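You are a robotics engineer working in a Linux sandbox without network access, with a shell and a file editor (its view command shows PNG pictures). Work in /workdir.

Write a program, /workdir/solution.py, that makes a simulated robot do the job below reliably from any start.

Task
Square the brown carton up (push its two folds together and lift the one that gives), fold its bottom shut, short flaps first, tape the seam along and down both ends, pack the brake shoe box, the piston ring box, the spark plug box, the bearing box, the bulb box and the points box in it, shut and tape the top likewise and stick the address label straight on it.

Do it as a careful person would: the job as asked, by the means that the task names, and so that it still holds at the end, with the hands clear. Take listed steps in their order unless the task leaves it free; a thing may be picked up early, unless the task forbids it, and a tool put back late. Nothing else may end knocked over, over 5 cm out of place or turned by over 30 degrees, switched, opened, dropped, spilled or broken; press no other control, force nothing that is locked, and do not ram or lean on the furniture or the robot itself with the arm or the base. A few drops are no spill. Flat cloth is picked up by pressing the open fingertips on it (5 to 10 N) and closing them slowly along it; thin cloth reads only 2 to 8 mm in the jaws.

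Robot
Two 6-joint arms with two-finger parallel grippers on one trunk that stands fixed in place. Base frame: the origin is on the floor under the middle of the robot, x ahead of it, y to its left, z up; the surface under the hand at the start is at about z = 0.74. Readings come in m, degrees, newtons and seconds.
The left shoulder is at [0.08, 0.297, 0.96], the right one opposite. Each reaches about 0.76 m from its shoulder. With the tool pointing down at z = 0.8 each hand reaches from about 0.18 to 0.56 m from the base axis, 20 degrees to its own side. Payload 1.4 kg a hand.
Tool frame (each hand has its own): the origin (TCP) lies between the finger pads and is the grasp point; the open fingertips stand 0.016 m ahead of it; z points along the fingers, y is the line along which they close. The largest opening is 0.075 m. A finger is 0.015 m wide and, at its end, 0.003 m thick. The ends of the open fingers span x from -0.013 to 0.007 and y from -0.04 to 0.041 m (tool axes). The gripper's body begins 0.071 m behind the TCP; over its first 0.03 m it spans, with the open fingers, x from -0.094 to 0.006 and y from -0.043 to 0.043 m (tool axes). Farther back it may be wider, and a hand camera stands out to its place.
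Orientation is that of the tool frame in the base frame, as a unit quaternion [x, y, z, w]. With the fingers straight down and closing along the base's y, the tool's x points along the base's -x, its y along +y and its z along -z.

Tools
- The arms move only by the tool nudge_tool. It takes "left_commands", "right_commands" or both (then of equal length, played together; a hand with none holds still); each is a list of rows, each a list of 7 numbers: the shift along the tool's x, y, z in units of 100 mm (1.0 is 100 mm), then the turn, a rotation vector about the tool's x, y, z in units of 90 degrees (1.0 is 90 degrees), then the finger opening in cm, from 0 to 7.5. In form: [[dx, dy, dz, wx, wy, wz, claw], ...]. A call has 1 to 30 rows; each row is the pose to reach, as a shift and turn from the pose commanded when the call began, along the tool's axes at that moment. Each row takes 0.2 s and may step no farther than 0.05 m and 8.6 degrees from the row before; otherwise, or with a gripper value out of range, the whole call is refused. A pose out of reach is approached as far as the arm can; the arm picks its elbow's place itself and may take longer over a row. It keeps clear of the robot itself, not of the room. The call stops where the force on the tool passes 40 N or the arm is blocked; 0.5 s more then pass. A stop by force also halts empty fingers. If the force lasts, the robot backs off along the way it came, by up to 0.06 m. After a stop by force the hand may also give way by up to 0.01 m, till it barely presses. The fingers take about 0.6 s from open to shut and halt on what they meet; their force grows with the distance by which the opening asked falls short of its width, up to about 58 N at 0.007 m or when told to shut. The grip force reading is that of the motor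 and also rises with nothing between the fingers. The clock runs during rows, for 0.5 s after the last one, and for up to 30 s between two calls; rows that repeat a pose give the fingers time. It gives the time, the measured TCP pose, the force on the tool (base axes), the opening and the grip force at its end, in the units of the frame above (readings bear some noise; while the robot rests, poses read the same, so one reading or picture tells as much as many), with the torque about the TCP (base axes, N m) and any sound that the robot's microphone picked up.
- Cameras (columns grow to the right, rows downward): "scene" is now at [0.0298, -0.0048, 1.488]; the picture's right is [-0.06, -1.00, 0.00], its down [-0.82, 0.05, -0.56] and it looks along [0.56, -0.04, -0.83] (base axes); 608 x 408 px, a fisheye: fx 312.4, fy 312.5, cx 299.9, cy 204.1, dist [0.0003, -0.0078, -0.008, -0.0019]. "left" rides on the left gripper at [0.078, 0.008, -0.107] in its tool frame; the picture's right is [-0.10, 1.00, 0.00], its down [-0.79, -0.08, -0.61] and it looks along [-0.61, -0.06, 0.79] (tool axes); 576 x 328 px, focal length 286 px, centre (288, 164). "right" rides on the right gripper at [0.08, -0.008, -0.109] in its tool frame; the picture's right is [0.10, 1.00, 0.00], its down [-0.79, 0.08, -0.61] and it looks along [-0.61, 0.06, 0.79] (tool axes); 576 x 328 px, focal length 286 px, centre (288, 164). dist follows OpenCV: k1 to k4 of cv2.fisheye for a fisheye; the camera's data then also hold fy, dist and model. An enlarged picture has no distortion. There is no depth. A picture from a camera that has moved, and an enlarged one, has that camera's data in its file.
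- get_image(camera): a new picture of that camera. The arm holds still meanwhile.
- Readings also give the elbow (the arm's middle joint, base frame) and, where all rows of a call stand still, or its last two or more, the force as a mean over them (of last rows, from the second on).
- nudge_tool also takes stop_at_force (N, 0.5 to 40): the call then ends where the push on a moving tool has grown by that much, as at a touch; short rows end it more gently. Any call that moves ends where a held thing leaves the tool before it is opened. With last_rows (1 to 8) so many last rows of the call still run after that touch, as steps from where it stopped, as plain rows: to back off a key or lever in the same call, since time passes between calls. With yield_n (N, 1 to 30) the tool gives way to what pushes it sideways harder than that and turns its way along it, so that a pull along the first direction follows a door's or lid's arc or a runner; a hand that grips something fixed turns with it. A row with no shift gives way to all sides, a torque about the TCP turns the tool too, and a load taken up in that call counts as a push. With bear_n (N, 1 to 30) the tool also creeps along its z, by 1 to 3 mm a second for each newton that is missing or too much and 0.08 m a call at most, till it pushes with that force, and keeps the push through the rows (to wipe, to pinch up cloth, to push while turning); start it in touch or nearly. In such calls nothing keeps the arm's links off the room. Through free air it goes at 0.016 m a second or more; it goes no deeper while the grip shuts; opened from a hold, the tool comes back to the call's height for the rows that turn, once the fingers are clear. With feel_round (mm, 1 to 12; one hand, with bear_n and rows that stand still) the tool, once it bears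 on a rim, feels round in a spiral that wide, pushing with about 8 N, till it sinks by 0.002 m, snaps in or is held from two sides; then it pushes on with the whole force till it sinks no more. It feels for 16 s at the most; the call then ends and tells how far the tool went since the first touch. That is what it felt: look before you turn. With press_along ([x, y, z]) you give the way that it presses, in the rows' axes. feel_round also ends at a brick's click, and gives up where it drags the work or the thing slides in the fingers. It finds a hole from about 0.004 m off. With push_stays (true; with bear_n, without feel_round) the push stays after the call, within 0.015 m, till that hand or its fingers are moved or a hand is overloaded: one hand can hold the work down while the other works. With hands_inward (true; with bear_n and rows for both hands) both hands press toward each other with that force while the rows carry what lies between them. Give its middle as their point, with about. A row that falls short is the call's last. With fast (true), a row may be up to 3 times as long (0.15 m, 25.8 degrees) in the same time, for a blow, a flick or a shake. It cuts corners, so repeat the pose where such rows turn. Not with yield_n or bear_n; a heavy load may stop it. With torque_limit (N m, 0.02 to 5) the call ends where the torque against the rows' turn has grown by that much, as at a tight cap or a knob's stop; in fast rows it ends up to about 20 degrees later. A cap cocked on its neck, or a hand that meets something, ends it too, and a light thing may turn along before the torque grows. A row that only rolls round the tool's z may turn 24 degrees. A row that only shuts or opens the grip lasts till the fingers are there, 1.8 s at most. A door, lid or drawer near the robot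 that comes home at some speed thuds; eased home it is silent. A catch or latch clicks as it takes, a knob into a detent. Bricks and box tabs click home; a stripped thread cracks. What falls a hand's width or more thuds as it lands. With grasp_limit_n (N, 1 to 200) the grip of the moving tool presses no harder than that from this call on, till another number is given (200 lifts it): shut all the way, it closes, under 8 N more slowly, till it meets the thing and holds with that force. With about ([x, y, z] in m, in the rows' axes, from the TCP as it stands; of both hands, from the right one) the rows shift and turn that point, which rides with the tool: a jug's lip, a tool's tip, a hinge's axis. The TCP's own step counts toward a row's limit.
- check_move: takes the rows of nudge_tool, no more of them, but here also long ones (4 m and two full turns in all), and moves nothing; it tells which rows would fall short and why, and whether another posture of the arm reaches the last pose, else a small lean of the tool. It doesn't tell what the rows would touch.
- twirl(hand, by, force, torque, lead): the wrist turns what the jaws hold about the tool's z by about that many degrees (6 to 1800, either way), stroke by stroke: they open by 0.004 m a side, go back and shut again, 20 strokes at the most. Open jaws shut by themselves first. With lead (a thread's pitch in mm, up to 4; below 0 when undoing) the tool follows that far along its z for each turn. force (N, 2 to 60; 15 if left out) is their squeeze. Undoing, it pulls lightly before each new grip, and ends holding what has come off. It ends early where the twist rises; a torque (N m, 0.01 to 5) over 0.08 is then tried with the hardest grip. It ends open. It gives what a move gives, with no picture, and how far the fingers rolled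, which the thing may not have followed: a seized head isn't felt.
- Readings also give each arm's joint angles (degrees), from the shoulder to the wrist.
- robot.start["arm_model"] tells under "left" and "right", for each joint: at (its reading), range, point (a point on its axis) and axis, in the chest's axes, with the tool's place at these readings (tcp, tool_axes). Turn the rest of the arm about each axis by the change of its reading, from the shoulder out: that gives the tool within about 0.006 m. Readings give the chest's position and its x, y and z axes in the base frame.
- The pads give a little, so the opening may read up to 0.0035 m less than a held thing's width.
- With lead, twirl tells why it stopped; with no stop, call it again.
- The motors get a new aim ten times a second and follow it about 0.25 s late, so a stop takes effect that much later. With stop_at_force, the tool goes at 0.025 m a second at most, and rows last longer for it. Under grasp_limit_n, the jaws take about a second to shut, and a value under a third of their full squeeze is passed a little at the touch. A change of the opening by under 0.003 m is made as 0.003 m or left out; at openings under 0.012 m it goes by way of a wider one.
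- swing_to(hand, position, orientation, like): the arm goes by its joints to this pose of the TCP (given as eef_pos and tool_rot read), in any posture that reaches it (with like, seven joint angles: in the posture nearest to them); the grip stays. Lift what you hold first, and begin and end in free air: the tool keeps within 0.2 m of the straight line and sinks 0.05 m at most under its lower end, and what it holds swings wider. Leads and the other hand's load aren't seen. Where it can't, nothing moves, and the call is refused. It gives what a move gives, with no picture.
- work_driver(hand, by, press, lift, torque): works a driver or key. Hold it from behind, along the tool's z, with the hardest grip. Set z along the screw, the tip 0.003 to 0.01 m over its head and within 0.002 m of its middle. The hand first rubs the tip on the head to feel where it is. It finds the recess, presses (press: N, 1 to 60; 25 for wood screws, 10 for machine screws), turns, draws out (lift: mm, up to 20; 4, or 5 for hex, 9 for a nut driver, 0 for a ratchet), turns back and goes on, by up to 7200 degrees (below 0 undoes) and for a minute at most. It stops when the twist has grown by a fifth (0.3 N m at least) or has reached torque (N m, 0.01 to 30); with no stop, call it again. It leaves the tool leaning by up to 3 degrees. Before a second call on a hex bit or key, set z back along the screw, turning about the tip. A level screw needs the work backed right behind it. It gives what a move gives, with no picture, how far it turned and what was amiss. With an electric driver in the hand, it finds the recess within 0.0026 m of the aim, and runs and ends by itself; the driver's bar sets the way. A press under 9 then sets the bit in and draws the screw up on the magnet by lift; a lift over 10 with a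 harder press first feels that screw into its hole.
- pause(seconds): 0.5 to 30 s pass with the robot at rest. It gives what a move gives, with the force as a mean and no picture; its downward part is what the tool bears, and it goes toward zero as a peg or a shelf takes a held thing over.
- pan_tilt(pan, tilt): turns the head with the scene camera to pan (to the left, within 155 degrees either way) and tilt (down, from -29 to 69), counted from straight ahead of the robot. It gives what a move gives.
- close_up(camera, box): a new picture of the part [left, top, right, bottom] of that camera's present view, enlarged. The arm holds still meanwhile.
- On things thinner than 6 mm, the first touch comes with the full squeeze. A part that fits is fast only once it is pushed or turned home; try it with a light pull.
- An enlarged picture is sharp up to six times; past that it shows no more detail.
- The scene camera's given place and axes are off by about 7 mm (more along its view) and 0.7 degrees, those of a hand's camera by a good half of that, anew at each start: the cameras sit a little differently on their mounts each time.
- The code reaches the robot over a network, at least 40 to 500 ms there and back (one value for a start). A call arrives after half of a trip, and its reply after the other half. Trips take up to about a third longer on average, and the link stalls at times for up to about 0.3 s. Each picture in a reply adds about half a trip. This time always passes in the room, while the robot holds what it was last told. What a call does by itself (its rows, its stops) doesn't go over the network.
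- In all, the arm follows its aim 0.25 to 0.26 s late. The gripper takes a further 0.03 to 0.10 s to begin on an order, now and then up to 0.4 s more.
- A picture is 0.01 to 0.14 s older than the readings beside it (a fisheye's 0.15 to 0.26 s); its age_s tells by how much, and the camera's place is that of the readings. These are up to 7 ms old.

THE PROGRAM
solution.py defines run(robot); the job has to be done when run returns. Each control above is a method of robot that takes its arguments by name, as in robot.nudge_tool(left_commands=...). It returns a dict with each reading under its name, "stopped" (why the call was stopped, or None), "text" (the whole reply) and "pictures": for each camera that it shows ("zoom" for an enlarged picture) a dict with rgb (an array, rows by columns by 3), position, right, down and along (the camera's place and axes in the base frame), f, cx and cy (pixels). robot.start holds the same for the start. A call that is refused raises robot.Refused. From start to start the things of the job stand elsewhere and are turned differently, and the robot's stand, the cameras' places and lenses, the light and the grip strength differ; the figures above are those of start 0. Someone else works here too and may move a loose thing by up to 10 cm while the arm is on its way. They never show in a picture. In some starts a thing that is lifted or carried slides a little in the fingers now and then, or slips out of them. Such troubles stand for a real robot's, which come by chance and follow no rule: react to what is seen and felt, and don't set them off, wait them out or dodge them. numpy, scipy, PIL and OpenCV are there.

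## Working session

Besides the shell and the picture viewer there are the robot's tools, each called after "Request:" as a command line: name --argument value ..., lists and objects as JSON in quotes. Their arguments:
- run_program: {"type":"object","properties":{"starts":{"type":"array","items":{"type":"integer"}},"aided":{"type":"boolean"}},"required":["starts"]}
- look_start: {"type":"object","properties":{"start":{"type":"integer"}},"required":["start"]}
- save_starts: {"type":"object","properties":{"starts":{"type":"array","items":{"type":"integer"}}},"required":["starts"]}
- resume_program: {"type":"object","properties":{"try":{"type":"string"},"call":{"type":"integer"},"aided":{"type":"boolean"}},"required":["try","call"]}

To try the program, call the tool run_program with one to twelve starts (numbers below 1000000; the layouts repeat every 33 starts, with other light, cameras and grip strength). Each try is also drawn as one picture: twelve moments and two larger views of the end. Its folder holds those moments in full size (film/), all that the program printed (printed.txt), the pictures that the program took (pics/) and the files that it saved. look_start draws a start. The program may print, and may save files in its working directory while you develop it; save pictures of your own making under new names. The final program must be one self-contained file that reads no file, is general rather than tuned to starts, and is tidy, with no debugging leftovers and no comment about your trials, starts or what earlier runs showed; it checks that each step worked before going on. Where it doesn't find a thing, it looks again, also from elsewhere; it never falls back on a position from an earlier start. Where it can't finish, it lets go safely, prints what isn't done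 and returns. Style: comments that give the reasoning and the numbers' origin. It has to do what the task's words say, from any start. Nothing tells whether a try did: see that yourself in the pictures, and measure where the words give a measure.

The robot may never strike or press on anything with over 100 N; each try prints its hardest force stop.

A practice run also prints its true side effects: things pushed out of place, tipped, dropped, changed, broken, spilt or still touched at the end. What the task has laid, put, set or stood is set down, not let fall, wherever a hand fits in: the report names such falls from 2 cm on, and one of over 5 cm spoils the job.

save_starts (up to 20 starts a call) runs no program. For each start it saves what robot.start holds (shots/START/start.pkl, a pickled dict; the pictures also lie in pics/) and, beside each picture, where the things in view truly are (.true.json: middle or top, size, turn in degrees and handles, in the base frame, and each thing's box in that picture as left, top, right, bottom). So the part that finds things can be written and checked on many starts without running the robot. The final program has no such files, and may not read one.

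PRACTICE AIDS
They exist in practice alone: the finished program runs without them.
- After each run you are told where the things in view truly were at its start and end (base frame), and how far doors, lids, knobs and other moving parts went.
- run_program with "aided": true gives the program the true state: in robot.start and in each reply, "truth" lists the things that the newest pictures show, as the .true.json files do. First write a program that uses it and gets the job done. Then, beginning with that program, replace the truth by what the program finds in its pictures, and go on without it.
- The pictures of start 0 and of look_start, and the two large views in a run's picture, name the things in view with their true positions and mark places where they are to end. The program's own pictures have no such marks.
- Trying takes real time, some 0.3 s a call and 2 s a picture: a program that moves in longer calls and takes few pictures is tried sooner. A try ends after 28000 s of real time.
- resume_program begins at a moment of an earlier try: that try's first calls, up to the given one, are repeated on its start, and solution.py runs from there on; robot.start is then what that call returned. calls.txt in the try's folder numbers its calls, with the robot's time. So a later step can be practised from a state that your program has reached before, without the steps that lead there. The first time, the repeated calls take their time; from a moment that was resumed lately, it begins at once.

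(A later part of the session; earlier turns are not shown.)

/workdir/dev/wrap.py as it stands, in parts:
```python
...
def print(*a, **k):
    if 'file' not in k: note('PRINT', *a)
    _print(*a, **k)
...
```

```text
truly, at the start (base frame, m): brake shoe box middle [0.493, 0.427, 0.758], turned -103.0 degrees; brown carton inside top [0.4, 0.112, 0.818], turned -121.0 degrees; piston ring box middle [0.371, 0.323, 0.749], turned -113.0 degrees; spark plug box middle [0.508, 0.254, 0.753], turned 160.0 degrees; bearing box middle [0.351, 0.511, 0.751], turned -159.0 degrees; bulb box middle [0.629, 0.447, 0.759], turned -116.0 degrees; points box middle [0.262, 0.398, 0.752], turned -108.0 degrees; address label middle [0.501, -0.401, 0.815], turned -82.0 degrees; brown carton back bottom flap middle [0.285, 0.006, 0.751], turned to 0.0 degrees (shut 90.0, open 0.0); brown carton back wall middle [0.361, -0.04, 0.751], turned to 178.0 degrees (shut 90.0, open 0.0); brown carton front bottom flap middle [0.362, 0.134, 0.742], turned to 0.0 degrees (shut 90.0, open 0.0); brown carton back top flap middle [0.437, -0.086, 0.751], turned to 0.0 degrees (shut 90.0, open 0.0); brown carton left bottom flap middle [0.383, 0.163, 0.748], turned to 0.0 degrees (shut 90.0, open 0.0); brown carton left wall middle [0.456, 0.119, 0.748], turned to 2.0 degrees (shut 90.0, open 0.0); brown carton front top flap middle [0.514, 0.043, 0.742], turned to 0.0 degrees (shut 90.0, open 0.0); brown carton left top flap middle [0.529, 0.075, 0.748], turned to 0.0 degrees (shut 90.0, open 0.0)
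truly, at the end (base frame, m): brown carton middle [0.505, 0.0, 0.792], turned -112.0 degrees; piston ring box middle [0.409, 0.033, 0.814], turned 160.0 degrees; address label middle [0.453, 0.012, 0.846], turned -23.0 degrees; red tape gun middle [0.41, -0.251, 0.769], turned -5.0 degrees; label feeder middle [0.526, -0.398, 0.777], turned -82.0 degrees; brown carton right top flap middle [0.403, -0.042, 0.839], turned to 90.0 degrees (shut 90.0, open 0.0); brown carton right wall middle [0.39, -0.078, 0.792], turned to 87.5 degrees (shut 90.0, open 0.0); brown carton front top flap middle [0.469, 0.014, 0.843], turned to 90.3 degrees (shut 90.0, open 0.0)
truly, parts that move: brown carton back bottom flap turns from 90 (shut) to 0 (open) degrees: 0 at the start, -5 to 90.3 on the way, 90 at the end; brown carton back wall turns from 90 (shut) to 0 (open) degrees: 178 at the start, 45 to 178 on the way, 92.5 at the end; brown carton front bottom flap turns from 90 (shut) to 0 (open) degrees: 0 at the start, -2.3 to 90.4 on the way, 90 at the end; brown carton back top flap turns from 90 (shut) to 0 (open) degrees: 0 at the start, -0.4 to 90.4 on the way, 90.2 at the end; brown carton left bottom flap turns from 90 (shut) to 0 (open) degrees: 0 at the start, 0 to 154.8 on the way, 89.7 at the end; brown carton left wall turns from 90 (shut) to 0 (open) degrees: 2 at the start, 2 to 135 on the way, 87.5 at the end; brown carton front top flap turns from 90 (shut) to 0 (open) degrees: 0 at the start, -0.3 to 90.3 on the way, 90.3 at the end; brown carton left top flap turns from 90 (shut) to 0 (open) degrees: 0 at the start, 0 to 152.4 on the way, 90.7 at the end
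Done.
calls 828 t 1507.7 real 1495

start 101: the program ran to its end; ended at 818 s after 458 calls; force stops 0; side effects: none; picture: runs/135_start101/film.png
truly, at the start (base frame, m): brown carton middle [0.47, -0.02, 0.742], turned -87.0 degrees; brake shoe box middle [0.731, 0.26, 0.758], turned 60.0 degrees; brown carton inside top [0.425, -0.022, 0.818], turned -87.0 degrees; piston ring box middle [0.749, 0.058, 0.749], turned 79.0 degrees; spark plug box middle [0.492, 0.28, 0.753], turned 49.0 degrees; bearing box middle [0.592, 0.182, 0.751], turned -28.0 degrees; bulb box middle [0.473, 0.189, 0.759], turned 166.0 degrees; points box middle [0.681, 0.403, 0.752], turned -51.0 degrees; address label middle [0.767, -0.427, 0.815], turned -77.0 degrees; brown carton front bottom flap middle [0.381, -0.024, 0.742], turned to 0.0 degrees (shut 90.0, open 0.0); brown carton left bottom flap middle [0.383, 0.011, 0.748], turned to 0.0 degrees (shut 90.0, open 0.0); brown carton back bottom flap middle [0.387, -0.174, 0.751], turned to 0.0 degrees (shut 90.0, open 0.0); brown carton left wall middle [0.468, 0.015, 0.748], turned to 2.0 degrees (shut 90.0, open 0.0); brown carton back wall middle [0.476, -0.17, 0.751], turned to 178.0 degrees (shut 90.0, open 0.0); brown carton left top flap middle [0.553, 0.019, 0.748], turned to 0.0 degrees (shut 90.0, open 0.0); brown carton front top flap middle [0.558, -0.016, 0.742], turned to 0.0 degrees (shut 90.0, open 0.0)
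truly, at the end (base frame, m): brown carton middle [0.408, -0.035, 0.866], turned -30.0 degrees; brake shoe box middle [0.731, 0.26, 0.758], turned 60.0 degrees; piston ring box middle [0.531, 0.363, 0.749], turned 88.0 degrees; spark plug box middle [0.403, 0.305, 0.753], turned -2.0 degrees; bearing box middle [0.424, 0.455, 0.751], turned -169.0 degrees; bulb box middle [0.433, 0.382, 0.759], turned -168.0 degrees; points box middle [0.681, 0.403, 0.752], turned -51.0 degrees; address label middle [0.767, -0.427, 0.815], turned -77.0 degrees; brown carton front bottom flap middle [0.423, -0.009, 0.94], turned to 53.2 degrees (shut 90.0, open 0.0); brown carton right bottom flap middle [0.512, -0.006, 0.911], turned to 93.1 degrees (shut 90.0, open 0.0); brown carton back bottom flap middle [0.473, 0.071, 0.942], turned to 49.6 degrees (shut 90.0, open 0.0); brown carton back wall middle [0.488, 0.096, 0.866], turned to 91.2 degrees (shut 90.0, open 0.0); brown carton left bottom flap middle [0.384, 0.067, 0.911], turned to 93.1 degrees (shut 90.0, open 0.0); steel plate middle [0.493, 0.59, 0.753], turned -80.0 degrees; brown carton left wall middle [0.351, 0.087, 0.866], turned to 88.8 degrees (shut 90.0, open 0.0); plate rest middle [0.568, 0.59, 0.746], turned -90.0 degrees
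truly, parts that move: brown carton front bottom flap turns from 90 (shut) to 0 (open) degrees: 0 at the start, -0.3 to 90.4 on the way, 53.2 at the end; brown carton left bottom flap turns from 90 (shut) to 0 (open) degrees: 0 at the start, 0 to 156.8 on the way, 93.1 at the end; brown carton back bottom flap turns from 90 (shut) to 0 (open) degrees: 0 at the start, -0.7 to 90 on the way, 49.6 at the end; brown carton left wall turns from 90 (shut) to 0 (open) degrees: 2 at the start, 2 to 135 on the way, 88.8 at the end; brown carton back wall turns from 90 (shut) to 0 (open) degrees: 178 at the start, 45 to 178 on the way, 91.2 at the end; brown carton left top flap turns from 90 (shut) to 0 (open) degrees: 0 at the start, 0 to 0.1 on the way, 0.1 at the end; brown carton front top flap turns from 90 (shut) to 0 (open) degrees: 0 at the start, -0.6 to 0.9 on the way, 0.2 at the end; brown carton back top flap turns from 90 (shut) to 0 (open) degrees: 0 at the start, 0 to 1.4 on the way, 1 at the end
the spark plug box is not in the hand; trying again
stopped in row 5 (right hand): the held thing left the tool; the commanded pose is now the measured one; trying again
the tape gun is not to be seen; trying again
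the tape gun is not to be seen; trying again
the tape gun is not to be seen; trying again
Stopped: the tape gun is not to be seen. Not done: taping the bottom, laying the carton down, standing it upright, packing the boxes, folding the short top flaps, folding the long top flaps, taping the top, sticking on the label, putting the tape gun back
calls 458 t 817.4 real 657

start 103: the program ran to its end; ended at 2038 s after 1097 calls; force stops 0; side effects: none; picture: runs/135_start103/film.png
truly, at the start (base frame, m): brake shoe box middle [0.725, 0.493, 0.758], turned 98.0 degrees; brown carton inside top [0.483, 0.155, 0.818], turned -90.0 degrees; piston ring box middle [0.717, 0.002, 0.749], turned 22.0 degrees; spark plug box middle [0.578, 0.334, 0.753], turned 83.0 degrees; bearing box middle [0.688, 0.346, 0.751], turned -96.0 degrees; bulb box middle [0.42, 0.503, 0.759], turned -20.0 degrees; points box middle [0.414, 0.425, 0.752], turned 125.0 degrees; address label middle [0.643, -0.325, 0.815], turned -90.0 degrees; brown carton back bottom flap middle [0.439, 0.005, 0.751], turned to 0.0 degrees (shut 90.0, open 0.0); brown carton right bottom flap middle [0.443, -0.03, 0.744], turned to -0.0 degrees (shut 90.0, open 0.0); brown carton front bottom flap middle [0.439, 0.155, 0.742], turned to 0.0 degrees (shut 90.0, open 0.0); brown carton left bottom flap middle [0.443, 0.19, 0.748], turned to 0.0 degrees (shut 90.0, open 0.0); brown carton back wall middle [0.528, 0.005, 0.751], turned to 178.0 degrees (shut 90.0, open 0.0); brown carton left wall middle [0.528, 0.19, 0.748], turned to 2.0 degrees (shut 90.0, open 0.0); brown carton back top flap middle [0.617, 0.005, 0.751], turned to 0.0 degrees (shut 90.0, open 0.0); red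 tape gun middle [0.562, -0.198, 0.769], turned 5.0 degrees
truly, at the end (base frame, m): brown carton middle [0.411, 0.099, 0.792], turned 32.0 degrees; piston ring box middle [0.469, 0.012, 0.814], turned 122.0 degrees; address label middle [0.462, 0.009, 0.845], turned -61.0 degrees; red tape gun middle [0.568, -0.199, 0.769], turned 2.0 degrees; label feeder middle [0.669, -0.325, 0.777], turned -90.0 degrees; brown carton back top flap middle [0.472, 0.001, 0.843], turned to 90.2 degrees (shut 90.0, open 0.0); brown carton left top flap middle [0.389, -0.005, 0.839], turned to 90.7 degrees (shut 90.0, open 0.0); brown carton back wall middle [0.492, -0.031, 0.792], turned to 90.4 degrees (shut 90.0, open 0.0); brown carton right top flap middle [0.514, 0.073, 0.839], turned to 89.9 degrees (shut 90.0, open 0.0)
truly, parts that move: brown carton back bottom flap turns from 90 (shut) to 0 (open) degrees: 0 at the start, -2.4 to 90.4 on the way, 90.1 at the end; brown carton right bottom flap turns from 90 (shut) to 0 (open) degrees: -0 at the start, -0 to 155.1 on the way, 89.7 at the end; brown carton front bottom flap turns from 90 (shut) to 0 (open) degrees: 0 at the start, -1.6 to 90.3 on the way, 90 at the end; brown carton left bottom flap turns from 90 (shut) to 0 (open) degrees: 0 at the start, 0 to 151.7 on the way, 89.7 at the end; brown carton back wall turns from 90 (shut) to 0 (open) degrees: 178 at the start, 45 to 178 on the way, 90.4 at the end; brown carton left wall turns from 90 (shut) to 0 (open) degrees: 2 at the start, 2 to 135 on the way, 89.6 at the end; brown carton back top flap turns from 90 (shut) to 0 (open) degrees: 0 at the start, 0 to 90.3 on the way, 90.2 at the end; brown carton left top flap turns from 90 (shut) to 0 (open) degrees: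 0 at the start, 0 to 152.5 on the way, 90.7 at the end
the brake shoe box is not in the hand; trying again
the brake shoe box is not in the hand; trying again
stopped in row 7 (left hand): the held thing left the tool; the commanded pose is now the measured one; trying again
the brake shoe box is not to be seen; moving the carton aside
Done.
calls 1097 t 2037.1 real 1962

start 104: the program ran to its end; ended at 1574 s after 889 calls; force stops 0; side effects: none; picture: runs/135_start104/film.png
truly, at the start (base frame, m): brake shoe box middle [0.629, 0.398, 0.758], turned 78.0 degrees; brown carton inside top [0.438, 0.045, 0.818], turned -111.0 degrees; piston ring box middle [0.698, 0.112, 0.749], turned 132.0 degrees; spark plug box middle [0.458, 0.372, 0.753], turned 19.0 degrees; bearing box middle [0.36, 0.402, 0.751], turned -19.0 degrees; bulb box middle [0.34, 0.277, 0.759], turned -109.0 degrees; points box middle [0.635, 0.244, 0.752], turned 132.0 degrees; address label middle [0.598, -0.497, 0.815], turned -92.0 degrees; brown carton back bottom flap middle [0.343, -0.079, 0.751], turned to 0.0 degrees (shut 90.0, open 0.0); brown carton back wall middle [0.426, -0.11, 0.751], turned to 178.0 degrees (shut 90.0, open 0.0); brown carton left bottom flap middle [0.413, 0.093, 0.748], turned to 0.0 degrees (shut 90.0, open 0.0); brown carton front bottom flap middle [0.397, 0.061, 0.742], turned to 0.0 degrees (shut 90.0, open 0.0); brown carton back top flap middle [0.509, -0.142, 0.751], turned to 0.0 degrees (shut 90.0, open 0.0); brown carton left wall middle [0.492, 0.062, 0.748], turned to 2.0 degrees (shut 90.0, open 0.0); brown carton front top flap middle [0.562, -0.002, 0.742], turned to 0.0 degrees (shut 90.0, open 0.0);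 brown carton left top flap middle [0.571, 0.032, 0.748], turned to 0.0 degrees (shut 90.0, open 0.0)
truly, at the end (base frame, m): brown carton middle [0.366, 0.076, 0.792], turned 47.0 degrees; piston ring box middle [0.447, 0.003, 0.814], turned -42.0 degrees; address label middle [0.436, 0.009, 0.845], turned -43.0 degrees; red tape gun middle [0.491, -0.322, 0.769], turned 3.0 degrees; brown carton left top flap middle [0.372, -0.029, 0.839], turned to 90.4 degrees (shut 90.0, open 0.0); brown carton back top flap middle [0.452, -0.001, 0.843], turned to 90.2 degrees (shut 90.0, open 0.0); steel plate middle [0.443, 0.59, 0.753], turned -80.0 degrees; plate rest middle [0.518, 0.59, 0.746], turned -90.0 degrees; label feeder middle [0.624, -0.498, 0.777], turned -92.0 degrees; brown carton back wall middle [0.48, -0.027, 0.792], turned to 91.2 degrees (shut 90.0, open 0.0); steel plate middle [0.593, 0.59, 0.753], turned -60.0 degrees; brown carton left wall middle [0.346, -0.057, 0.792], turned to 88.8 degrees (shut 90.0, open 0.0)
truly, parts that move: brown carton back bottom flap turns from 90 (shut) to 0 (open) degrees: 0 at the start, -1.5 to 90.4 on the way, 90 at the end; brown carton back wall turns from 90 (shut) to 0 (open) degrees: 178 at the start, 45 to 178 on the way, 91.2 at the end; brown carton left bottom flap turns from 90 (shut) to 0 (open) degrees: 0 at the start, 0 to 155.7 on the way, 89.7 at the end; brown carton front bottom flap turns from 90 (shut) to 0 (open) degrees: 0 at the start, -0.6 to 90.5 on the way, 90 at the end; brown carton back top flap turns from 90 (shut) to 0 (open) degrees: 0 at the start, 0 to 90.4 on the way, 90.2 at the end; brown carton left wall turns from 90 (shut) to 0 (open) degrees: 2 at the start, 2 to 135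 on the way, 88.8 at the end; brown carton front top flap turns from 90 (shut) to 0 (open) degrees: 0 at the start, -0.5 to 90.3 on the way, 90.2 at the end; brown carton left top flap turns from 90 (shut) to 0 (open) degrees: 0 at the start, 0 to 152.5 on the way, 90.4 at the end
Done.
calls 889 t 1573.6 real 1542

start 105: the program ran to its end; ended at 1685 s after 869 calls; force stops 0; side effects: none; picture: runs/135_start105/film.png
truly, at the start (base frame, m): brown carton middle [0.428, 0.005, 0.742], turned -90.0 degrees; brake shoe box middle [0.633, 0.356, 0.758], turned 139.0 degrees; brown carton inside top [0.383, 0.005, 0.818], turned -90.0 degrees; piston ring box middle [0.319, 0.185, 0.749], turned -45.0 degrees; spark plug box middle [0.647, 0.238, 0.753], turned -120.0 degrees; bearing box middle [0.596, -0.023, 0.751], turned -162.0 degrees; bulb box middle [0.289, 0.289, 0.759], turned -14.0 degrees; points box middle [0.382, 0.402, 0.752], turned -140.0 degrees; address label middle [0.543, -0.475, 0.815], turned -90.0 degrees; brown carton back bottom flap middle [0.339, -0.145, 0.751], turned to 0.0 degrees (shut 90.0, open 0.0); brown carton front bottom flap middle [0.339, 0.005, 0.742], turned to 0.0 degrees (shut 90.0, open 0.0); brown carton back wall middle [0.428, -0.145, 0.751], turned to 178.0 degrees (shut 90.0, open 0.0); brown carton left bottom flap middle [0.343, 0.04, 0.748], turned to 0.0 degrees (shut 90.0, open 0.0); brown carton left wall middle [0.428, 0.04, 0.748], turned to 2.0 degrees (shut 90.0, open 0.0); brown carton back top flap middle [0.517, -0.145, 0.751], turned to 0.0 degrees (shut 90.0, open 0.0); brown carton front top flap middle [0.517, 0.005, 0.742], turned to 0.0 degrees (shut 90.0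, open 0.0)
truly, at the end (base frame, m): brown carton middle [0.382, 0.087, 0.792], turned 38.0 degrees; piston ring box middle [0.451, 0.005, 0.814], turned 131.0 degrees; address label middle [0.446, 0.003, 0.845], turned -53.0 degrees; red tape gun middle [0.46, -0.347, 0.769], turned 3.0 degrees; label feeder middle [0.569, -0.475, 0.777], turned -90.0 degrees; brown carton back top flap middle [0.458, 0.0, 0.843], turned to 90.2 degrees (shut 90.0, open 0.0); brown carton left top flap middle [0.373, -0.016, 0.839], turned to 91.0 degrees (shut 90.0, open 0.0); steel plate middle [0.543, 0.59, 0.753], turned -60.0 degrees; plate rest middle [0.468, 0.59, 0.746], turned -90.0 degrees; steel plate middle [0.393, 0.59, 0.753], turned -80.0 degrees
truly, parts that move: brown carton back bottom flap turns from 90 (shut) to 0 (open) degrees: 0 at the start, -1.6 to 90.4 on the way, 90 at the end; brown carton front bottom flap turns from 90 (shut) to 0 (open) degrees: 0 at the start, -1.5 to 90.4 on the way, 90 at the end; brown carton back wall turns from 90 (shut) to 0 (open) degrees: 178 at the start, 45 to 178 on the way, 92.4 at the end; brown carton left bottom flap turns from 90 (shut) to 0 (open) degrees: 0 at the start, 0 to 154.8 on the way, 89.7 at the end; brown carton left wall turns from 90 (shut) to 0 (open) degrees: 2 at the start, 2 to 135 on the way, 87.6 at the end; brown carton back top flap turns from 90 (shut) to 0 (open) degrees: 0 at the start, 0 to 90.4 on the way, 90.2 at the end; brown carton front top flap turns from 90 (shut) to 0 (open) degrees: 0 at the start, -0.6 to 90.3 on the way, 90.2 at the end; brown carton left top flap turns from 90 (shut) to 0 (open) degrees: 0 at the start, 0 to 152.5 on the way, 91 at the end
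the carton has moved; trying again
Done.
calls 869 t 1684.1 real 1653

start 106: the program ran to its end; ended at 1490 s after 832 calls; force stops 0; side effects: none; picture: runs/135_start106/film.png
truly, at the start (base frame, m): brown carton middle [0.491, -0.001, 0.742], turned -92.0 degrees; brake shoe box middle [0.67, 0.36, 0.758], turned 144.0 degrees; brown carton inside top [0.446, 0.0, 0.818], turned -92.0 degrees; piston ring box middle [0.435, 0.284, 0.749], turned 30.0 degrees; spark plug box middle [0.415, 0.168, 0.753], turned -40.0 degrees; bearing box middle [0.543, 0.404, 0.751], turned 94.0 degrees; bulb box middle [0.456, 0.389, 0.759], turned -78.0 degrees; points box middle [0.672, 0.2, 0.752], turned -51.0 degrees; address label middle [0.652, -0.493, 0.815], turned -95.0 degrees; brown carton back bottom flap middle [0.398, -0.148, 0.751], turned to 0.0 degrees (shut 90.0, open 0.0); brown carton front bottom flap middle [0.402, 0.002, 0.742], turned to 0.0 degrees (shut 90.0, open 0.0); brown carton left bottom flap middle [0.407, 0.037, 0.748], turned to 0.0 degrees (shut 90.0, open 0.0); brown carton back wall middle [0.486, -0.151, 0.751], turned to 178.0 degrees (shut 90.0, open 0.0); brown carton left wall middle [0.492, 0.034, 0.748], turned to 2.0 degrees (shut 90.0, open 0.0); brown carton back top flap middle [0.575, -0.153, 0.751], turned to 0.0 degrees (shut 90.0, open 0.0); brown carton front top flap middle [0.579, -0.003, 0.742], turned to 0.0 degrees (shut 90.0, open 0.0)
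truly, at the end (base frame, m): brown carton middle [0.384, 0.072, 0.792], turned 44.0 degrees; piston ring box middle [0.46, 0.002, 0.814], turned 137.0 degrees; address label middle [0.445, 0.001, 0.845], turned -40.0 degrees; red tape gun middle [0.585, -0.333, 0.769], turned 14.0 degrees; brown carton left top flap middle [0.386, -0.031, 0.839], turned to 90.5 degrees (shut 90.0, open 0.0); brown carton back top flap middle [0.469, -0.005, 0.843], turned to 90.2 degrees (shut 90.0, open 0.0); steel plate middle [0.493, 0.59, 0.753], turned -80.0 degrees; plate rest middle [0.568, 0.59, 0.746], turned -90.0 degrees; brown carton back wall middle [0.496, -0.033, 0.792], turned to 92.6 degrees (shut 90.0, open 0.0)
truly, parts that move: brown carton back bottom flap turns from 90 (shut) to 0 (open) degrees: 0 at the start, -2.1 to 90.3 on the way, 90 at the end; brown carton front bottom flap turns from 90 (shut) to 0 (open) degrees: 0 at the start, -0.6 to 90.4 on the way, 90 at the end; brown carton left bottom flap turns from 90 (shut) to 0 (open) degrees: 0 at the start, 0 to 154.6 on the way, 89.7 at the end; brown carton back wall turns from 90 (shut) to 0 (open) degrees: 178 at the start, 45 to 178 on the way, 92.6 at the end; brown carton left wall turns from 90 (shut) to 0 (open) degrees: 2 at the start, 2 to 135 on the way, 87.4 at the end; brown carton back top flap turns from 90 (shut) to 0 (open) degrees: 0 at the start, 0 to 90.4 on the way, 90.2 at the end; brown carton front top flap turns from 90 (shut) to 0 (open) degrees: 0 at the start, -0.4 to 90.4 on the way, 90.2 at the end; brown carton left top flap turns from 90 (shut) to 0 (open) degrees: 0 at the start, 0 to 152.5 on the way, 90.5 at the end
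Done.
calls 832 t 1489.8 real 1464

start 111: the program ran to its end; ended at 1731 s after 849 calls; force stops 0; side effects: none; picture: runs/135_start111/film.png
truly, at the start (base frame, m): brake shoe box middle [0.701, 0.342, 0.758], turned -92.0 degrees; brown carton inside top [0.457, 0.102, 0.818], turned -110.0 degrees; piston ring box middle [0.329, 0.297, 0.749], turned 8.0 degrees; spark plug box middle [0.437, 0.347, 0.753], turned -145.0 degrees; bearing box middle [0.548, 0.272, 0.751], turned -22.0 degrees; bulb box middle [0.441, 0.262, 0.759], turned -177.0 degrees; points box middle [0.664, 0.02, 0.752], turned -126.0 degrees; address label middle [0.586, -0.444, 0.815], turned -97.0 degrees; brown carton back bottom flap middle [0.365, -0.024, 0.751], turned to 0.0 degrees (shut 90.0, open 0.0); brown carton left bottom flap middle [0.431, 0.149, 0.748], turned to 0.0 degrees (shut 90.0, open 0.0); brown carton front bottom flap middle [0.416, 0.117, 0.742], turned to 0.0 degrees (shut 90.0, open 0.0); brown carton back wall middle [0.448, -0.054, 0.751], turned to 178.0 degrees (shut 90.0, open 0.0); brown carton left wall middle [0.511, 0.12, 0.748], turned to 2.0 degrees (shut 90.0, open 0.0); brown carton back top flap middle [0.532, -0.085, 0.751], turned to 0.0 degrees (shut 90.0, open 0.0); brown carton left top flap middle [0.591, 0.09, 0.748], turned to 0.0 degrees (shut 90.0, open 0.0); brown carton front top flap middle [0.583, 0.056, 0.742], turned to 0.0 degrees (shut 90.0, open 0.0)
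truly, at the end (base frame, m): brown carton middle [0.389, -0.052, 0.866], turned -27.0 degrees; brake shoe box middle [0.701, 0.342, 0.758], turned -92.0 degrees; brown carton inside top [0.424, 0.017, 0.911], turned -27.0 degrees; piston ring box middle [0.393, 0.411, 0.749], turned 104.0 degrees; spark plug box middle [0.483, 0.423, 0.753], turned -166.0 degrees; bearing box middle [0.355, 0.476, 0.751], turned -60.0 degrees; bulb box middle [0.459, 0.5, 0.759], turned -151.0 degrees; points box middle [0.349, 0.368, 0.752], turned -62.0 degrees; address label middle [0.586, -0.444, 0.815], turned -97.0 degrees; brown carton right bottom flap middle [0.493, -0.016, 0.913], turned to 91.1 degrees (shut 90.0, open 0.0); brown carton front bottom flap middle [0.406, -0.018, 0.917], turned to 90.4 degrees (shut 90.0, open 0.0); brown carton right wall middle [0.526, -0.035, 0.866], turned to 87.7 degrees (shut 90.0, open 0.0); red tape gun middle [0.361, -0.263, 0.769], turned -54.0 degrees; brown carton back bottom flap middle [0.446, 0.049, 0.917], turned to 90.3 degrees (shut 90.0, open 0.0); label feeder middle [0.612, -0.448, 0.777], turned -97.0 degrees; brown carton back wall middle [0.463, 0.083, 0.866], turned to 92.3 degrees (shut 90.0, open 0.0)
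truly, parts that move: brown carton back bottom flap turns from 90 (shut) to 0 (open) degrees: 0 at the start, -1.7 to 90.4 on the way, 90.3 at the end; brown carton left bottom flap turns from 90 (shut) to 0 (open) degrees: 0 at the start, 0 to 156.8 on the way, 93.4 at the end; brown carton front bottom flap turns from 90 (shut) to 0 (open) degrees: 0 at the start, -0.5 to 90.4 on the way, 90.4 at the end; brown carton back wall turns from 90 (shut) to 0 (open) degrees: 178 at the start, 45 to 178 on the way, 92.3 at the end; brown carton left wall turns from 90 (shut) to 0 (open) degrees: 2 at the start, 2 to 135 on the way, 87.7 at the end; brown carton back top flap turns from 90 (shut) to 0 (open) degrees: 0 at the start, 0 to 0.6 on the way, 0.4 at the end; brown carton left top flap turns from 90 (shut) to 0 (open) degrees: 0 at the start, 0 to 0 on the way, -0 at the end; brown carton front top flap turns from 90 (shut) to 0 (open) degrees: 0 at the start, -0.7 to 1.7 on the way, 1.3 at the end
the tape does not cover the seam; trying again
the tape does not cover the seam; trying again
the tape does not cover the seam; trying again
the tape does not cover the seam; trying again
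Stopped: the tape does not cover the seam. Not done: taping the bottom, laying the carton down, standing it upright, packing the boxes, folding the short top flaps, folding the long top flaps, taping the top, sticking on the label, putting the tape gun back
calls 849 t 1730.6 real 1775

start 116: the program ran to its end; ended at 2076 s after 961 calls; force stops 0; side effects: none; picture: runs/135_start116/film.png
truly, at the start (base frame, m): brown carton middle [0.528, 0.105, 0.742], turned -90.0 degrees; brake shoe box middle [0.647, 0.413, 0.758], turned 80.0 degrees; brown carton inside top [0.483, 0.105, 0.818], turned -90.0 degrees; piston ring box middle [0.58, 0.277, 0.749], turned -112.0 degrees; spark plug box middle [0.748, 0.395, 0.753], turned 109.0 degrees; bearing box middle [0.477, 0.321, 0.751], turned 9.0 degrees; bulb box middle [0.397, 0.301, 0.759], turned -64.0 degrees; points box middle [0.398, 0.459, 0.752], turned -26.0 degrees; address label middle [0.643, -0.375, 0.815], turned -90.0 degrees; brown carton back bottom flap middle [0.439, -0.045, 0.751], turned to 0.0 degrees (shut 90.0, open 0.0); brown carton right bottom flap middle [0.443, -0.08, 0.744], turned to -0.0 degrees (shut 90.0, open 0.0); brown carton left bottom flap middle [0.443, 0.14, 0.748], turned to 0.0 degrees (shut 90.0, open 0.0); brown carton front bottom flap middle [0.439, 0.105, 0.742], turned to 0.0 degrees (shut 90.0, open 0.0); brown carton back wall middle [0.528, -0.045, 0.751], turned to 178.0 degrees (shut 90.0, open 0.0); brown carton left wall middle [0.528, 0.14, 0.748], turned to 2.0 degrees (shut 90.0, open 0.0); brown carton back top flap middle [0.617, -0.045, 0.751], turned to 0.0 degrees (shut 90.0, open 0.0)
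truly, at the end (base frame, m): brown carton middle [0.406, 0.089, 0.792], turned 33.0 degrees; piston ring box middle [0.466, 0.004, 0.814], turned 125.0 degrees; address label middle [0.459, 0.003, 0.845], turned -59.0 degrees; red tape gun middle [0.561, -0.249, 0.769], turned 2.0 degrees; brown carton back top flap middle [0.475, -0.003, 0.843], turned to 90.2 degrees (shut 90.0, open 0.0); label feeder middle [0.669, -0.375, 0.777], turned -90.0 degrees; brown carton left top flap middle [0.389, -0.012, 0.838], turned to 91.1 degrees (shut 90.0, open 0.0); brown carton back wall middle [0.496, -0.035, 0.792], turned to 92.6 degrees (shut 90.0, open 0.0)
truly, parts that move: brown carton back bottom flap turns from 90 (shut) to 0 (open) degrees: 0 at the start, -2 to 90.3 on the way, 90 at the end; brown carton right bottom flap turns from 90 (shut) to 0 (open) degrees: -0 at the start, -0.4 to 151.8 on the way, 89.7 at the end; brown carton left bottom flap turns from 90 (shut) to 0 (open) degrees: 0 at the start, -0.1 to 155.3 on the way, 89.7 at the end; brown carton front bottom flap turns from 90 (shut) to 0 (open) degrees: 0 at the start, -0.9 to 90.4 on the way, 90 at the end; brown carton back wall turns from 90 (shut) to 0 (open) degrees: 178 at the start, 45 to 178 on the way, 92.6 at the end; brown carton left wall turns from 90 (shut) to 0 (open) degrees: 2 at the start, 2 to 135 on the way, 87.4 at the end; brown carton back top flap turns from 90 (shut) to 0 (open) degrees: 0 at the start, 0 to 90.4 on the way, 90.2 at the end; brown carton left top flap turns from 90 (shut) to 0 (open) degrees: 0 at the start, 0 to 152.4 on the way, 91.1 at the end
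the piston ring box is not in the hand; trying again
Done.
calls 961 t 2075.2 real 1935

start 119: the program ran to its end; ended at 2119 s after 1013 calls; force stops 1, the hardest at 79 N; side effects: none; picture: runs/135_start119/film.png
truly, at the start (base frame, m): brown carton middle [0.332, -0.004, 0.742], turned -88.0 degrees; brake shoe box middle [0.543, 0.345, 0.758], turned -36.0 degrees; brown carton inside top [0.288, -0.006, 0.818], turned -88.0 degrees; piston ring box middle [0.503, 0.222, 0.749], turned -134.0 degrees; spark plug box middle [0.398, 0.263, 0.753], turned -32.0 degrees; bearing box middle [0.554, 0.105, 0.751], turned 5.0 degrees; bulb box middle [0.372, 0.378, 0.759], turned 149.0 degrees; points box middle [0.252, 0.191, 0.752], turned 12.0 degrees; address label middle [0.625, -0.454, 0.815], turned -52.0 degrees; brown carton back wall middle [0.337, -0.154, 0.751], turned to 178.0 degrees (shut 90.0, open 0.0); brown carton back bottom flap middle [0.248, -0.157, 0.751], turned to 0.0 degrees (shut 90.0, open 0.0); brown carton back top flap middle [0.426, -0.151, 0.751], turned to 0.0 degrees (shut 90.0, open 0.0); brown carton front bottom flap middle [0.243, -0.007, 0.742], turned to 0.0 degrees (shut 90.0, open 0.0); brown carton left wall middle [0.331, 0.031, 0.748], turned to 2.0 degrees (shut 90.0, open 0.0); brown carton left bottom flap middle [0.246, 0.028, 0.748], turned to 0.0 degrees (shut 90.0, open 0.0); brown carton front top flap middle [0.421, -0.001, 0.742], turned to 0.0 degrees (shut 90.0, open 0.0)
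truly, at the end (base frame, m): piston ring box middle [0.407, 0.03, 0.814], turned 177.0 degrees; address label middle [0.461, 0.024, 0.845], turned -2.0 degrees; red tape gun middle [0.399, -0.39, 0.769], turned -3.0 degrees; brown carton right top flap middle [0.427, -0.043, 0.839], turned to 90.0 degrees (shut 90.0, open 0.0); brown carton left top flap middle [0.44, 0.104, 0.839], turned to 90.9 degrees (shut 90.0, open 0.0); steel plate middle [0.493, 0.59, 0.753], turned -60.0 degrees; label feeder middle [0.646, -0.438, 0.777], turned -52.0 degrees; brown carton left wall middle [0.442, 0.142, 0.792], turned to 87.9 degrees (shut 90.0, open 0.0); plate rest middle [0.418, 0.59, 0.746], turned -90.0 degrees; steel plate middle [0.343, 0.59, 0.753], turned -80.0 degrees
truly, parts that move: brown carton back wall turns from 90 (shut) to 0 (open) degrees: 178 at the start, 45 to 178 on the way, 92.2 at the end; brown carton back bottom flap turns from 90 (shut) to 0 (open) degrees: 0 at the start, -4.3 to 90.4 on the way, 90 at the end; brown carton back top flap turns from 90 (shut) to 0 (open) degrees: 0 at the start, -0.2 to 90.4 on the way, 90.2 at the end; brown carton front bottom flap turns from 90 (shut) to 0 (open) degrees: 0 at the start, -0.9 to 90.4 on the way, 90 at the end; brown carton left wall turns from 90 (shut) to 0 (open) degrees: 2 at the start, 2 to 135 on the way, 87.9 at the end; brown carton left bottom flap turns from 90 (shut) to 0 (open) degrees: 0 at the start, 0 to 153.6 on the way, 89.7 at the end; brown carton front top flap turns from 90 (shut) to 0 (open) degrees: 0 at the start, 0 to 90.4 on the way, 90.3 at the end; brown carton left top flap turns from 90 (shut) to 0 (open) degrees: 0 at the start, 0 to 152.4 on the way, 90.9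 at the end
stopped in row 1 (right hand): the force on the tool passed its limit at 79 N (the readings are from after the stop); the commanded pose is now the measured one; trying again
stopped in row 23 (right hand): the held thing left the tool; the commanded pose is now the measured one; trying again
Done.
calls 1013 t 2118.0 real 2051
```

```bash
cd /workdir && grep -a "=====\|PRINT" runs/135_start101/log.txt | cut -c1-120 | tail -12; ls runs/135_start101/film | tail -5; n=$(grep -a "held thing" runs/135_start101/log.txt | head -1 | awk '{print $1}'); dev/m 135_start101 $((n-32)) $((n+8)) | cut -c1-150
```

```text
247  460.3 ===== 4 folding the short bottom flaps real 360
271  499.6 ===== 5 folding the long bottom flaps real 388
314  591.9 ===== 6 taping the bottom real 455
385  727.6 PRINT stopped in row 5 (right hand): the held thing left the tool; the commanded pose is now the measured one
392  741.7 ===== 6 taping the bottom real 593
412  773.9 PRINT the tape gun is not to be seen; trying again
416  779.2 ===== 6 taping the bottom real 622
426  786.7 PRINT the tape gun is not to be seen; trying again
430  792.1 ===== 6 taping the bottom real 634
440  799.5 PRINT the tape gun is not to be seen; trying again
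444  804.7 ===== 6 taping the bottom real 645
454  812.1 PRINT Stopped: the tape gun is not to be seen. Not done: taping the bottom, laying the carton down, standing 
07_677s.png
08_772s.png
09_785s.png
10_800s.png
11_818s.png
353 gun None
356 gun (array([.517, -.416, .769]), -110)
360 r [.533 -.333 .801] e[1 0 8] o59.7 
361 r [.533 -.333 .796] e[1 0 8] o59.7 
362 r [.533 -.333 .789] e[1 0 1] o59.7 
363 r [.534 -.333 .75] e[3 0 2] o59.7 
364 r [.531 -.333 .745] e[-1 0 -3] o59.7 
365 r [.531 -.333 .745] e[-1 0 -3] o59.7 
366 r [.531 -.334 .747] e[-1 0 -1] o21.7 
367 r [.426 -.499 .838] e[-7 -3 -8] o21.7 
367 > lay_tape
368 carton Carton [.448 .027 6.75 -2.812 51.25 88.75 50. 90.] 
370 held gun True [3. 2. -0.] 
372 l [.394 .056 .995] e[-1 0 -5] 
373 l [.396 .057 1.] e[0 0 0] 
374 carton Carton [.448 .027 60.5 -3. 51.25 88.75 50. 90.] 
375 l [.386 .059 .927] e[-9 3 7] F10 
376 l [.383 .058 .919] e[-12 2 -1] r3 F14 o35.0 
377 r [.585 -.05 .881] e[1 -1 -6] o21.7 
378 r [.559 -.038 .887] e[4 -5 -2] F2 o21.7 
379 r [.56 -.037 .89] e[-1 -2 1] F2 o21.7 
380 r [.56 -.037 .903] e[0 -1 4] F2 o21.7 
381 r [.56 -.037 .906] e[-1 -1 3] F2 o21.7 
382 r [.56 -.036 .91] e[-1 1 3] F2 o21.7 
383 r [.558 -.034 .914] e[-3 2 3] F2 o21.7 
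384 r [.57 -.037 .916] e[0 4 2] o21.7 
385 ! stopped in row 5 (right hand): the held thing left the tool; the commanded pose is now the measured one heard: thud stopped 
385 r [.595 -.03 .891] e[0 0 0] 
385 PRINT stopped in row 5 (right hand): the held thing left the tool; the commanded pose is now the measured one; trying again
386 l [.391 .052 .928] e[0 0 0] o35.0 r [.62 -.024 .917] e[25 6 26] r6 
387 l [.378 .061 .954] e[-2 3 -9] o34.6 
392 ===== 6 taping the bottom real 593
393 carton Carton [.456 .044 53.75 -1.875 90. 90. 56.25 90.] 
393 > slide_stroke
```

```bash
cd /workdir && python - <<'E'
import cv2,numpy as np,glob
a=cv2.imread('runs/135_start101/film.png'); print(a.shape)
h=a.shape[0]; b=a[int(h*0.6):]; cv2.imwrite('v/m.png',cv2.resize(b,None,fx=min(1,1300/b.shape[1]),fy=min(1,1300/b.shape[1])))
E
cat src/i_tape.py
```

```text
(1000, 1280, 3)
# ------------------------------------------------------------------------------------------- tape

GUN_TILTS, TAPING_TILT = np.arange(0, 41, 5), 15  # of the fingers on the handle


def gun_grasps(gun, reverse, tilts):
    """Fingertip points and tool axes on the handle, from above.

    The gun lies pointing away from the robot, and can only be taken with the hand's body towards
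    the roller. To tape, the wrist needs the reverse grasp; so the gun is parked crosswise, where
    both are in reach, and taken anew. With the body over the roll, the hand has to keep back.
    """
    axes = rot(Y, -np.asarray(tilts, float)) @ DOWN @ rot(Z, 180 * reverse)
    along = [-0.046 if reverse else np.interp(tilt, (0, 25), (-0.066, -0.048)) for tilt in tilts]
    return gun.origin + grid(along, [-0.016], [-0.021]).T @ gun.axes.T, gun.axes @ axes


def gun_ease(bench, gun, reverse, things):
    tilts = [TAPING_TILT] if reverse else GUN_TILTS
    return bench.ease_from_above(bench.right, *gun_grasps(gun, reverse, tilts), things, 0.06)


def parking_room(bench, gun, things):
    """How far a lying gun keeps from the things, the turning carton and the table's edge."""
    spheres = gun.points()
    return min(min(thing.gap(spheres).min() for thing in things),
               (norm(spheres[:, :2] - bench.spot[:2]) - spheres[:, 3]).min() - 0.14,
               gun.centre[0] - bench.eyes.edge - 0.04)


def parking_place(bench):
    """A place for the gun, out of the carton's way, where both grasps are in reach."""
    things = bench.things(bench.items[GUN], bench.carton)
    here, options = gun_ease(bench, bench.items[GUN], False, things), []
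    for x, y, yaw in grid(np.arange(bench.eyes.edge + 0.02, bench.eyes.edge + 0.22, 0.015),
                          np.arange(-0.4, -0.12, 0.015), range(-110, -39, 5)).T:
        gun = Gun(vec(x, y, Gun.HEIGHT), rot(Z, yaw))
        if (room := parking_room(bench, gun, things)) > 0:
            ease = min(np.minimum(here, gun_ease(bench, gun, False, things)).max(),
                       gun_ease(bench, gun, True, things)[0])
            merit = min(ease, 1.3) + min(room / 0.03, 1.3) + min(ease, room / 0.02, 1)
            options.append((merit, gun))
    if not options:
        raise Trouble("there is no room to park the tape gun")
    return max(options, key=lambda option: option[0])[1]


def take_gun(bench, reverse, tilt):
    arm, gun = bench.right, bench.items[GUN]
    (tip,), (axes,) = gun_grasps(gun, reverse, [tilt])
    bench.descend(arm, GUN, Goal(tip, axes, 0.06))
    gripped = (gun.at(Gun.GRIP) - arm.tip) @ axes * (1, 0, 1)  # the jaws centre the handle
    held = Gun(gripped - axes.T @ gun.axes @ Gun.GRIP, axes.T @ gun.axes)
    bench.lift(arm, Load(GUN, held, gun, Gun.HANDLE, Gun.WEIGHT, held.at(Gun.ROLLER)), FULL_GRIP)


def move_gun(bench, place):
    """Carry the gun to a place, with the hand's body over the roll."""
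    gun = bench.items[GUN]
    ease = np.minimum(*(gun_ease(bench, at, False, bench.things(gun)) for at in (gun, place)))
    take_gun(bench, False, GUN_TILTS[np.argmax(np.minimum(ease, 1) - 0.005 * abs(GUN_TILTS - 20))])
    bench.gun_home = bench.gun_home or gun
    bench.put_down(bench.right, place)
    bench.rest()
    if shifted(place, bench.see(GUN), 0.025, 12, 360):
        raise Trouble("the tape gun is not where it was put")


class Seam:
    """Taping one seam, from its far end (on the right) to its near one. Places are those of the
    roller's axle: along the seam from its middle, and above the hinges.

    The tape takes only under more than 3 N, and parts where it is not pressed on for 4 cm. Along
    the seam the arm gives by 17 mm a newton, so a roller that was pressed round a corner would
    shoot ahead. It is therefore pressed on up to each corner, lifted round it and pressed on again.
    """

    RADIUS = Gun.ROLLER_RADIUS

    def __init__(self, bench):
        self.rig, self.arm, self.carton = bench.rig, bench.right, bench.carton
        self.along = self.above = None  # as last read
        self.start = self.top = None  # as read with the roller on the far wall, and on the top
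        self.laid = None  # where the tape was last heard to take on the top
        self.on_wall, self.on_top = 5.5, 8  # N; downwards, more is lost to friction in the joints

    def goal(self, along, above, lean=0):
        """The gun stands on its roller, with the handle leaning forwards."""
        axes = self.carton.axes @ rot(X, -lean) @ np.column_stack([-Z, -Y, -X])
        return self.arm.holding(Gun(self.carton.at(0, along, above) - axes @ Gun.ROLLER, axes))

    def roll(self, along, above, lean=0, forward=0, down=0, step=0.006, hold=0):
        arm, (across, ahead, _) = self.arm, self.carton.axes.T
        free = [across] + [ahead] * (not forward) + [Z] * (not down)
        arm.trim = sum(direction * (direction @ arm.trim) for direction in free)
        goal = replace(self.goal(along, above, lean), push=forward * ahead - down * Z)
        self.rig.move({arm: goal}, step=step, turn=3, hold=hold)
        _, self.along, self.above = (arm.contact() - self.carton.at(0, 0, 0)) @ self.carton.axes
        if not down or self.above > above - 0.01:  # or else it has dropped over the edge
            arm.correct(free, gain=0.5)

    def hover(self, along, above, lean=0):
        for _ in range(4):
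            self.roll(along, above, lean, step=0.012, hold=1)
            if max(abs(self.along - along), abs(self.above - above)) < 0.004:
                break

    def listen(self, may_snap=False):
        """Tape that sticks is heard to rip off the roll, and to snap if it parts."""
        heard, self.rig.heard = self.rig.heard, []
        if "rip" not in heard or "snap" in heard and not may_snap:
            self.break_off()

    def break_off(self):
        """Give this strip up, and cut it while the left hand still holds the carton."""
        arm = self.arm
        away = self.carton.axes @ ((-0.06, -0.025, 0.11) if self.along < 0 else (-0.02, 0, 0.13))
        arm.trim = np.zeros(3)
        self.rig.move({arm: [Goal(arm.tip + by, arm.aim.axes) for by in (0, away)]}, step=0.012)
        raise Trouble("the tape has not been laid in one piece")

    def feel(self):
        """The roller's place is in doubt by over 1 cm. So it runs up the far wall, too lightly
        for the tape to take, until the wall gives out."""
        self.roll(-LONG - 0.045, -0.03, step=0.015, hold=1)
        self.start = -LONG - self.RADIUS
        for _ in range(2):
            self.roll(self.start, -0.028, forward=1.6, step=0.0025, hold=2)
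            self.start = self.along
        for above in np.arange(-0.018, 0.045, 0.004):
            self.roll(self.start, above, forward=1.6)
            if self.above < -0.008:
                self.start = self.along
            elif (over := min(self.along - self.start, self.RADIUS)) > 0.004:
                corner = self.above - np.sqrt(over * (2 * self.RADIUS - over))
                self.top = corner + 0.003 + self.RADIUS  # the long flaps lie on the wall's edge
                return
        raise Trouble("the roller does not find the carton's edge")

    def press_harder(self):
        self.on_wall, self.on_top = min(self.on_wall + 1.5, 8.5), min(self.on_top + 2, 14)

    def up_far_wall(self):
        """Each end is 0.045 long: just short of the end that comes up from the other seam. The
        tape is heard every 2 cm; where it falls silent, the roller goes back and presses harder."""
        level = self.top - self.RADIUS
        for _ in range(3):
            self.roll(self.start - 0.01, self.above)
            self.hover(self.start - 0.008, level - 0.042)
            self.roll(self.start, level - 0.042, forward=self.on_wall, hold=2)
            self.rig.heard = []
            for depth in (0.034, 0.026, 0.019, 0.013, 0.011):
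                if self.above < level - 0.015:
                    self.roll(self.start, level - depth, forward=self.on_wall)
            if "rip" in self.rig.heard:
                break
            self.press_harder()
        self.listen(may_snap=True)

    def along_top(self, along, lean, lighter=0.0):
        count = self.rig.heard.count("rip")
        for _ in range(3):
            self.roll(along, self.top, lean, down=self.on_top - lighter)
            if self.above > self.top - 0.004:
                self.top = self.above
            if self.rig.heard.count("rip") > count:
                self.laid = self.along
            if self.along < self.laid + 0.029 or self.above < self.top - 0.008:
                return
            self.press_harder()
            self.roll(self.laid, self.top, lean, down=self.on_top)
        self.break_off()

    def to_middle(self):
        self.roll(self.start - 0.003, self.above)
        self.hover(self.start - 0.003, self.top + 0.01)
        self.hover(self.start + 0.022, self.top + 0.008)
        self.roll(self.start + 0.023, self.top, down=self.on_top, hold=1)
        self.laid, self.top = self.along, self.above
        for along in np.linspace(self.start + 0.04, 0, 5):
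            self.along_top(along, np.interp(along, (-0.1, 0), (0, 5)))
        self.listen()

    def over_near_edge(self):
        """The handle leans ever farther forwards, so that the roller can reach down the near wall;
        at 54 degrees the side plate would lift it off the top. For the edge it feels its way."""
        last = self.start + 2 * LONG - 0.015
        for along in np.linspace(0.015, last, 5):
            self.along_top(along, 5 + 38 * along / last)
        for along in np.arange(last + 0.005, last + 0.07, 0.005):
            if self.above > self.top - 0.01:
                self.along_top(along, 43, lighter=2.5)
        self.listen()

    def down_near_wall(self):
        level = self.top - self.RADIUS
        self.hover(self.along + 0.003, level - 0.014, 46)
        self.roll(self.along, level - 0.014, 48, forward=-self.on_wall, hold=1)
        end = self.along
        self.roll(end, level - 0.03, 54, forward=-self.on_wall, step=0.004)
        if "snap" in self.rig.heard:
            self.break_off()
        for depth in (0.039, 0.044, 0.046):
            if self.above > level - 0.042:
                self.roll(end, level - depth, 54, forward=-self.on_wall, step=0.004)
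        for away in np.arange(0.004, 0.13, 0.02):  # drawn away by 0.1, the tape is cut
            self.roll(end + away, level - 0.048 + 0.3 * away, 54 - 300 * away)
        if not {"rip", "snap"} <= set(self.rig.heard):
            self.break_off()


def lay_tape(bench):
    """Run the tape up the far end wall, along the seam and down the near one, and cut it."""
    rig, left, right = bench.rig, bench.left, bench.right
    carton = bench.see_carton()
    seam = Seam(bench)

    def straddle(along, above, jaws, force=0):
        return Goal(carton.at(0, along, 0.003 + above), carton.axes @ tilted(-90, 42, 0), jaws,
                    -force * Z)

    def steady(out, above, force=0):
        return Goal(carton.at(0.052 + out, 0.03, 0.003 + above), tilted(-85, 49, -118), 0,
                    -force * Z)

    bench.go({right: seam.goal(-LONG - 0.05, 0.035)})
    bench.check_hold(right)
    gripped = right.load
    held = bench.eyes.seek("the tape gun", bench.eyes.held_gun, right, gripped.thing)
    right.load = replace(gripped, thing=held, contact=held.at(Gun.ROLLER))
    # The open left hand straddles the seam and presses both long flaps shut.
    bench.approach({left: straddle(0.06, 0.08, WIDE)})
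    rig.move({left: [straddle(0.06, 0.05, WIDE), straddle(0.06, 0, WIDE, 10)]}, step=0.008, hold=2)
    rig.move({left: straddle(0.06, 0, 0.035, 14)}, hold=5)
    bench.carton = replace(carton, flaps=np.full(4, 90.0))
    seam.feel()
    seam.up_far_wall()
    seam.to_middle()
    # The tape now holds the flaps; the left hand moves aside and holds the carton instead.
    rig.move({left: [straddle(0.06, 0, 0.035), straddle(0.11, 0.04, 0.035)]}, step=0.012)
    rig.move({left: straddle(0.11, 0.04, 0).moved(0.08 * carton.axes[:, 0])})
    bench.go({left: steady(0.02, 0.04)})
    rig.move({left: [steady(0, 0), steady(0, 0, 17)]}, step=0.008)
    seam.over_near_edge()
    seam.down_near_wall()
    rig.move({left: [steady(0, 0.005), steady(0.06, 0.05)]}, step=0.012)
    seam.roll(LONG + 0.1, 0.06, 10, step=0.02)
    if norm(turn_between(gripped.thing.axes, held.axes)) < 7:  # so much may be the wrist's error
        right.load = gripped
    bench.rest(left)


def tape(bench):
    # So placed, the seam's far end is in reach, and at its near end the hand passes the trunk.
    slide(bench, replace(bench.carton, centre=bench.spot,
                         yaw=np.interp(bench.spot[0], (0.41, 0.45), (63, 59))))
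    gun = bench.see(GUN)
    if not bench.gun_home or gun_ease(bench, gun, True, bench.things(gun))[0] < 0.3:
        move_gun(bench, parking_place(bench))
    take_gun(bench, True, TAPING_TILT)
    lay_tape(bench)
    bench.put_down(bench.right, bench.right.load.source)
    bench.rest()
    if not bench.eyes.seam_taped(bench.see_carton()):
        raise Trouble("the tape does not cover the seam")
    bench.carton = replace(bench.carton, flaps=np.full(4, 90.0), taped=True)


def return_gun(bench):
    if shifted(bench.gun_home, bench.see(GUN), 0.025, 12, 360):
        move_gun(bench, bench.gun_home)
```

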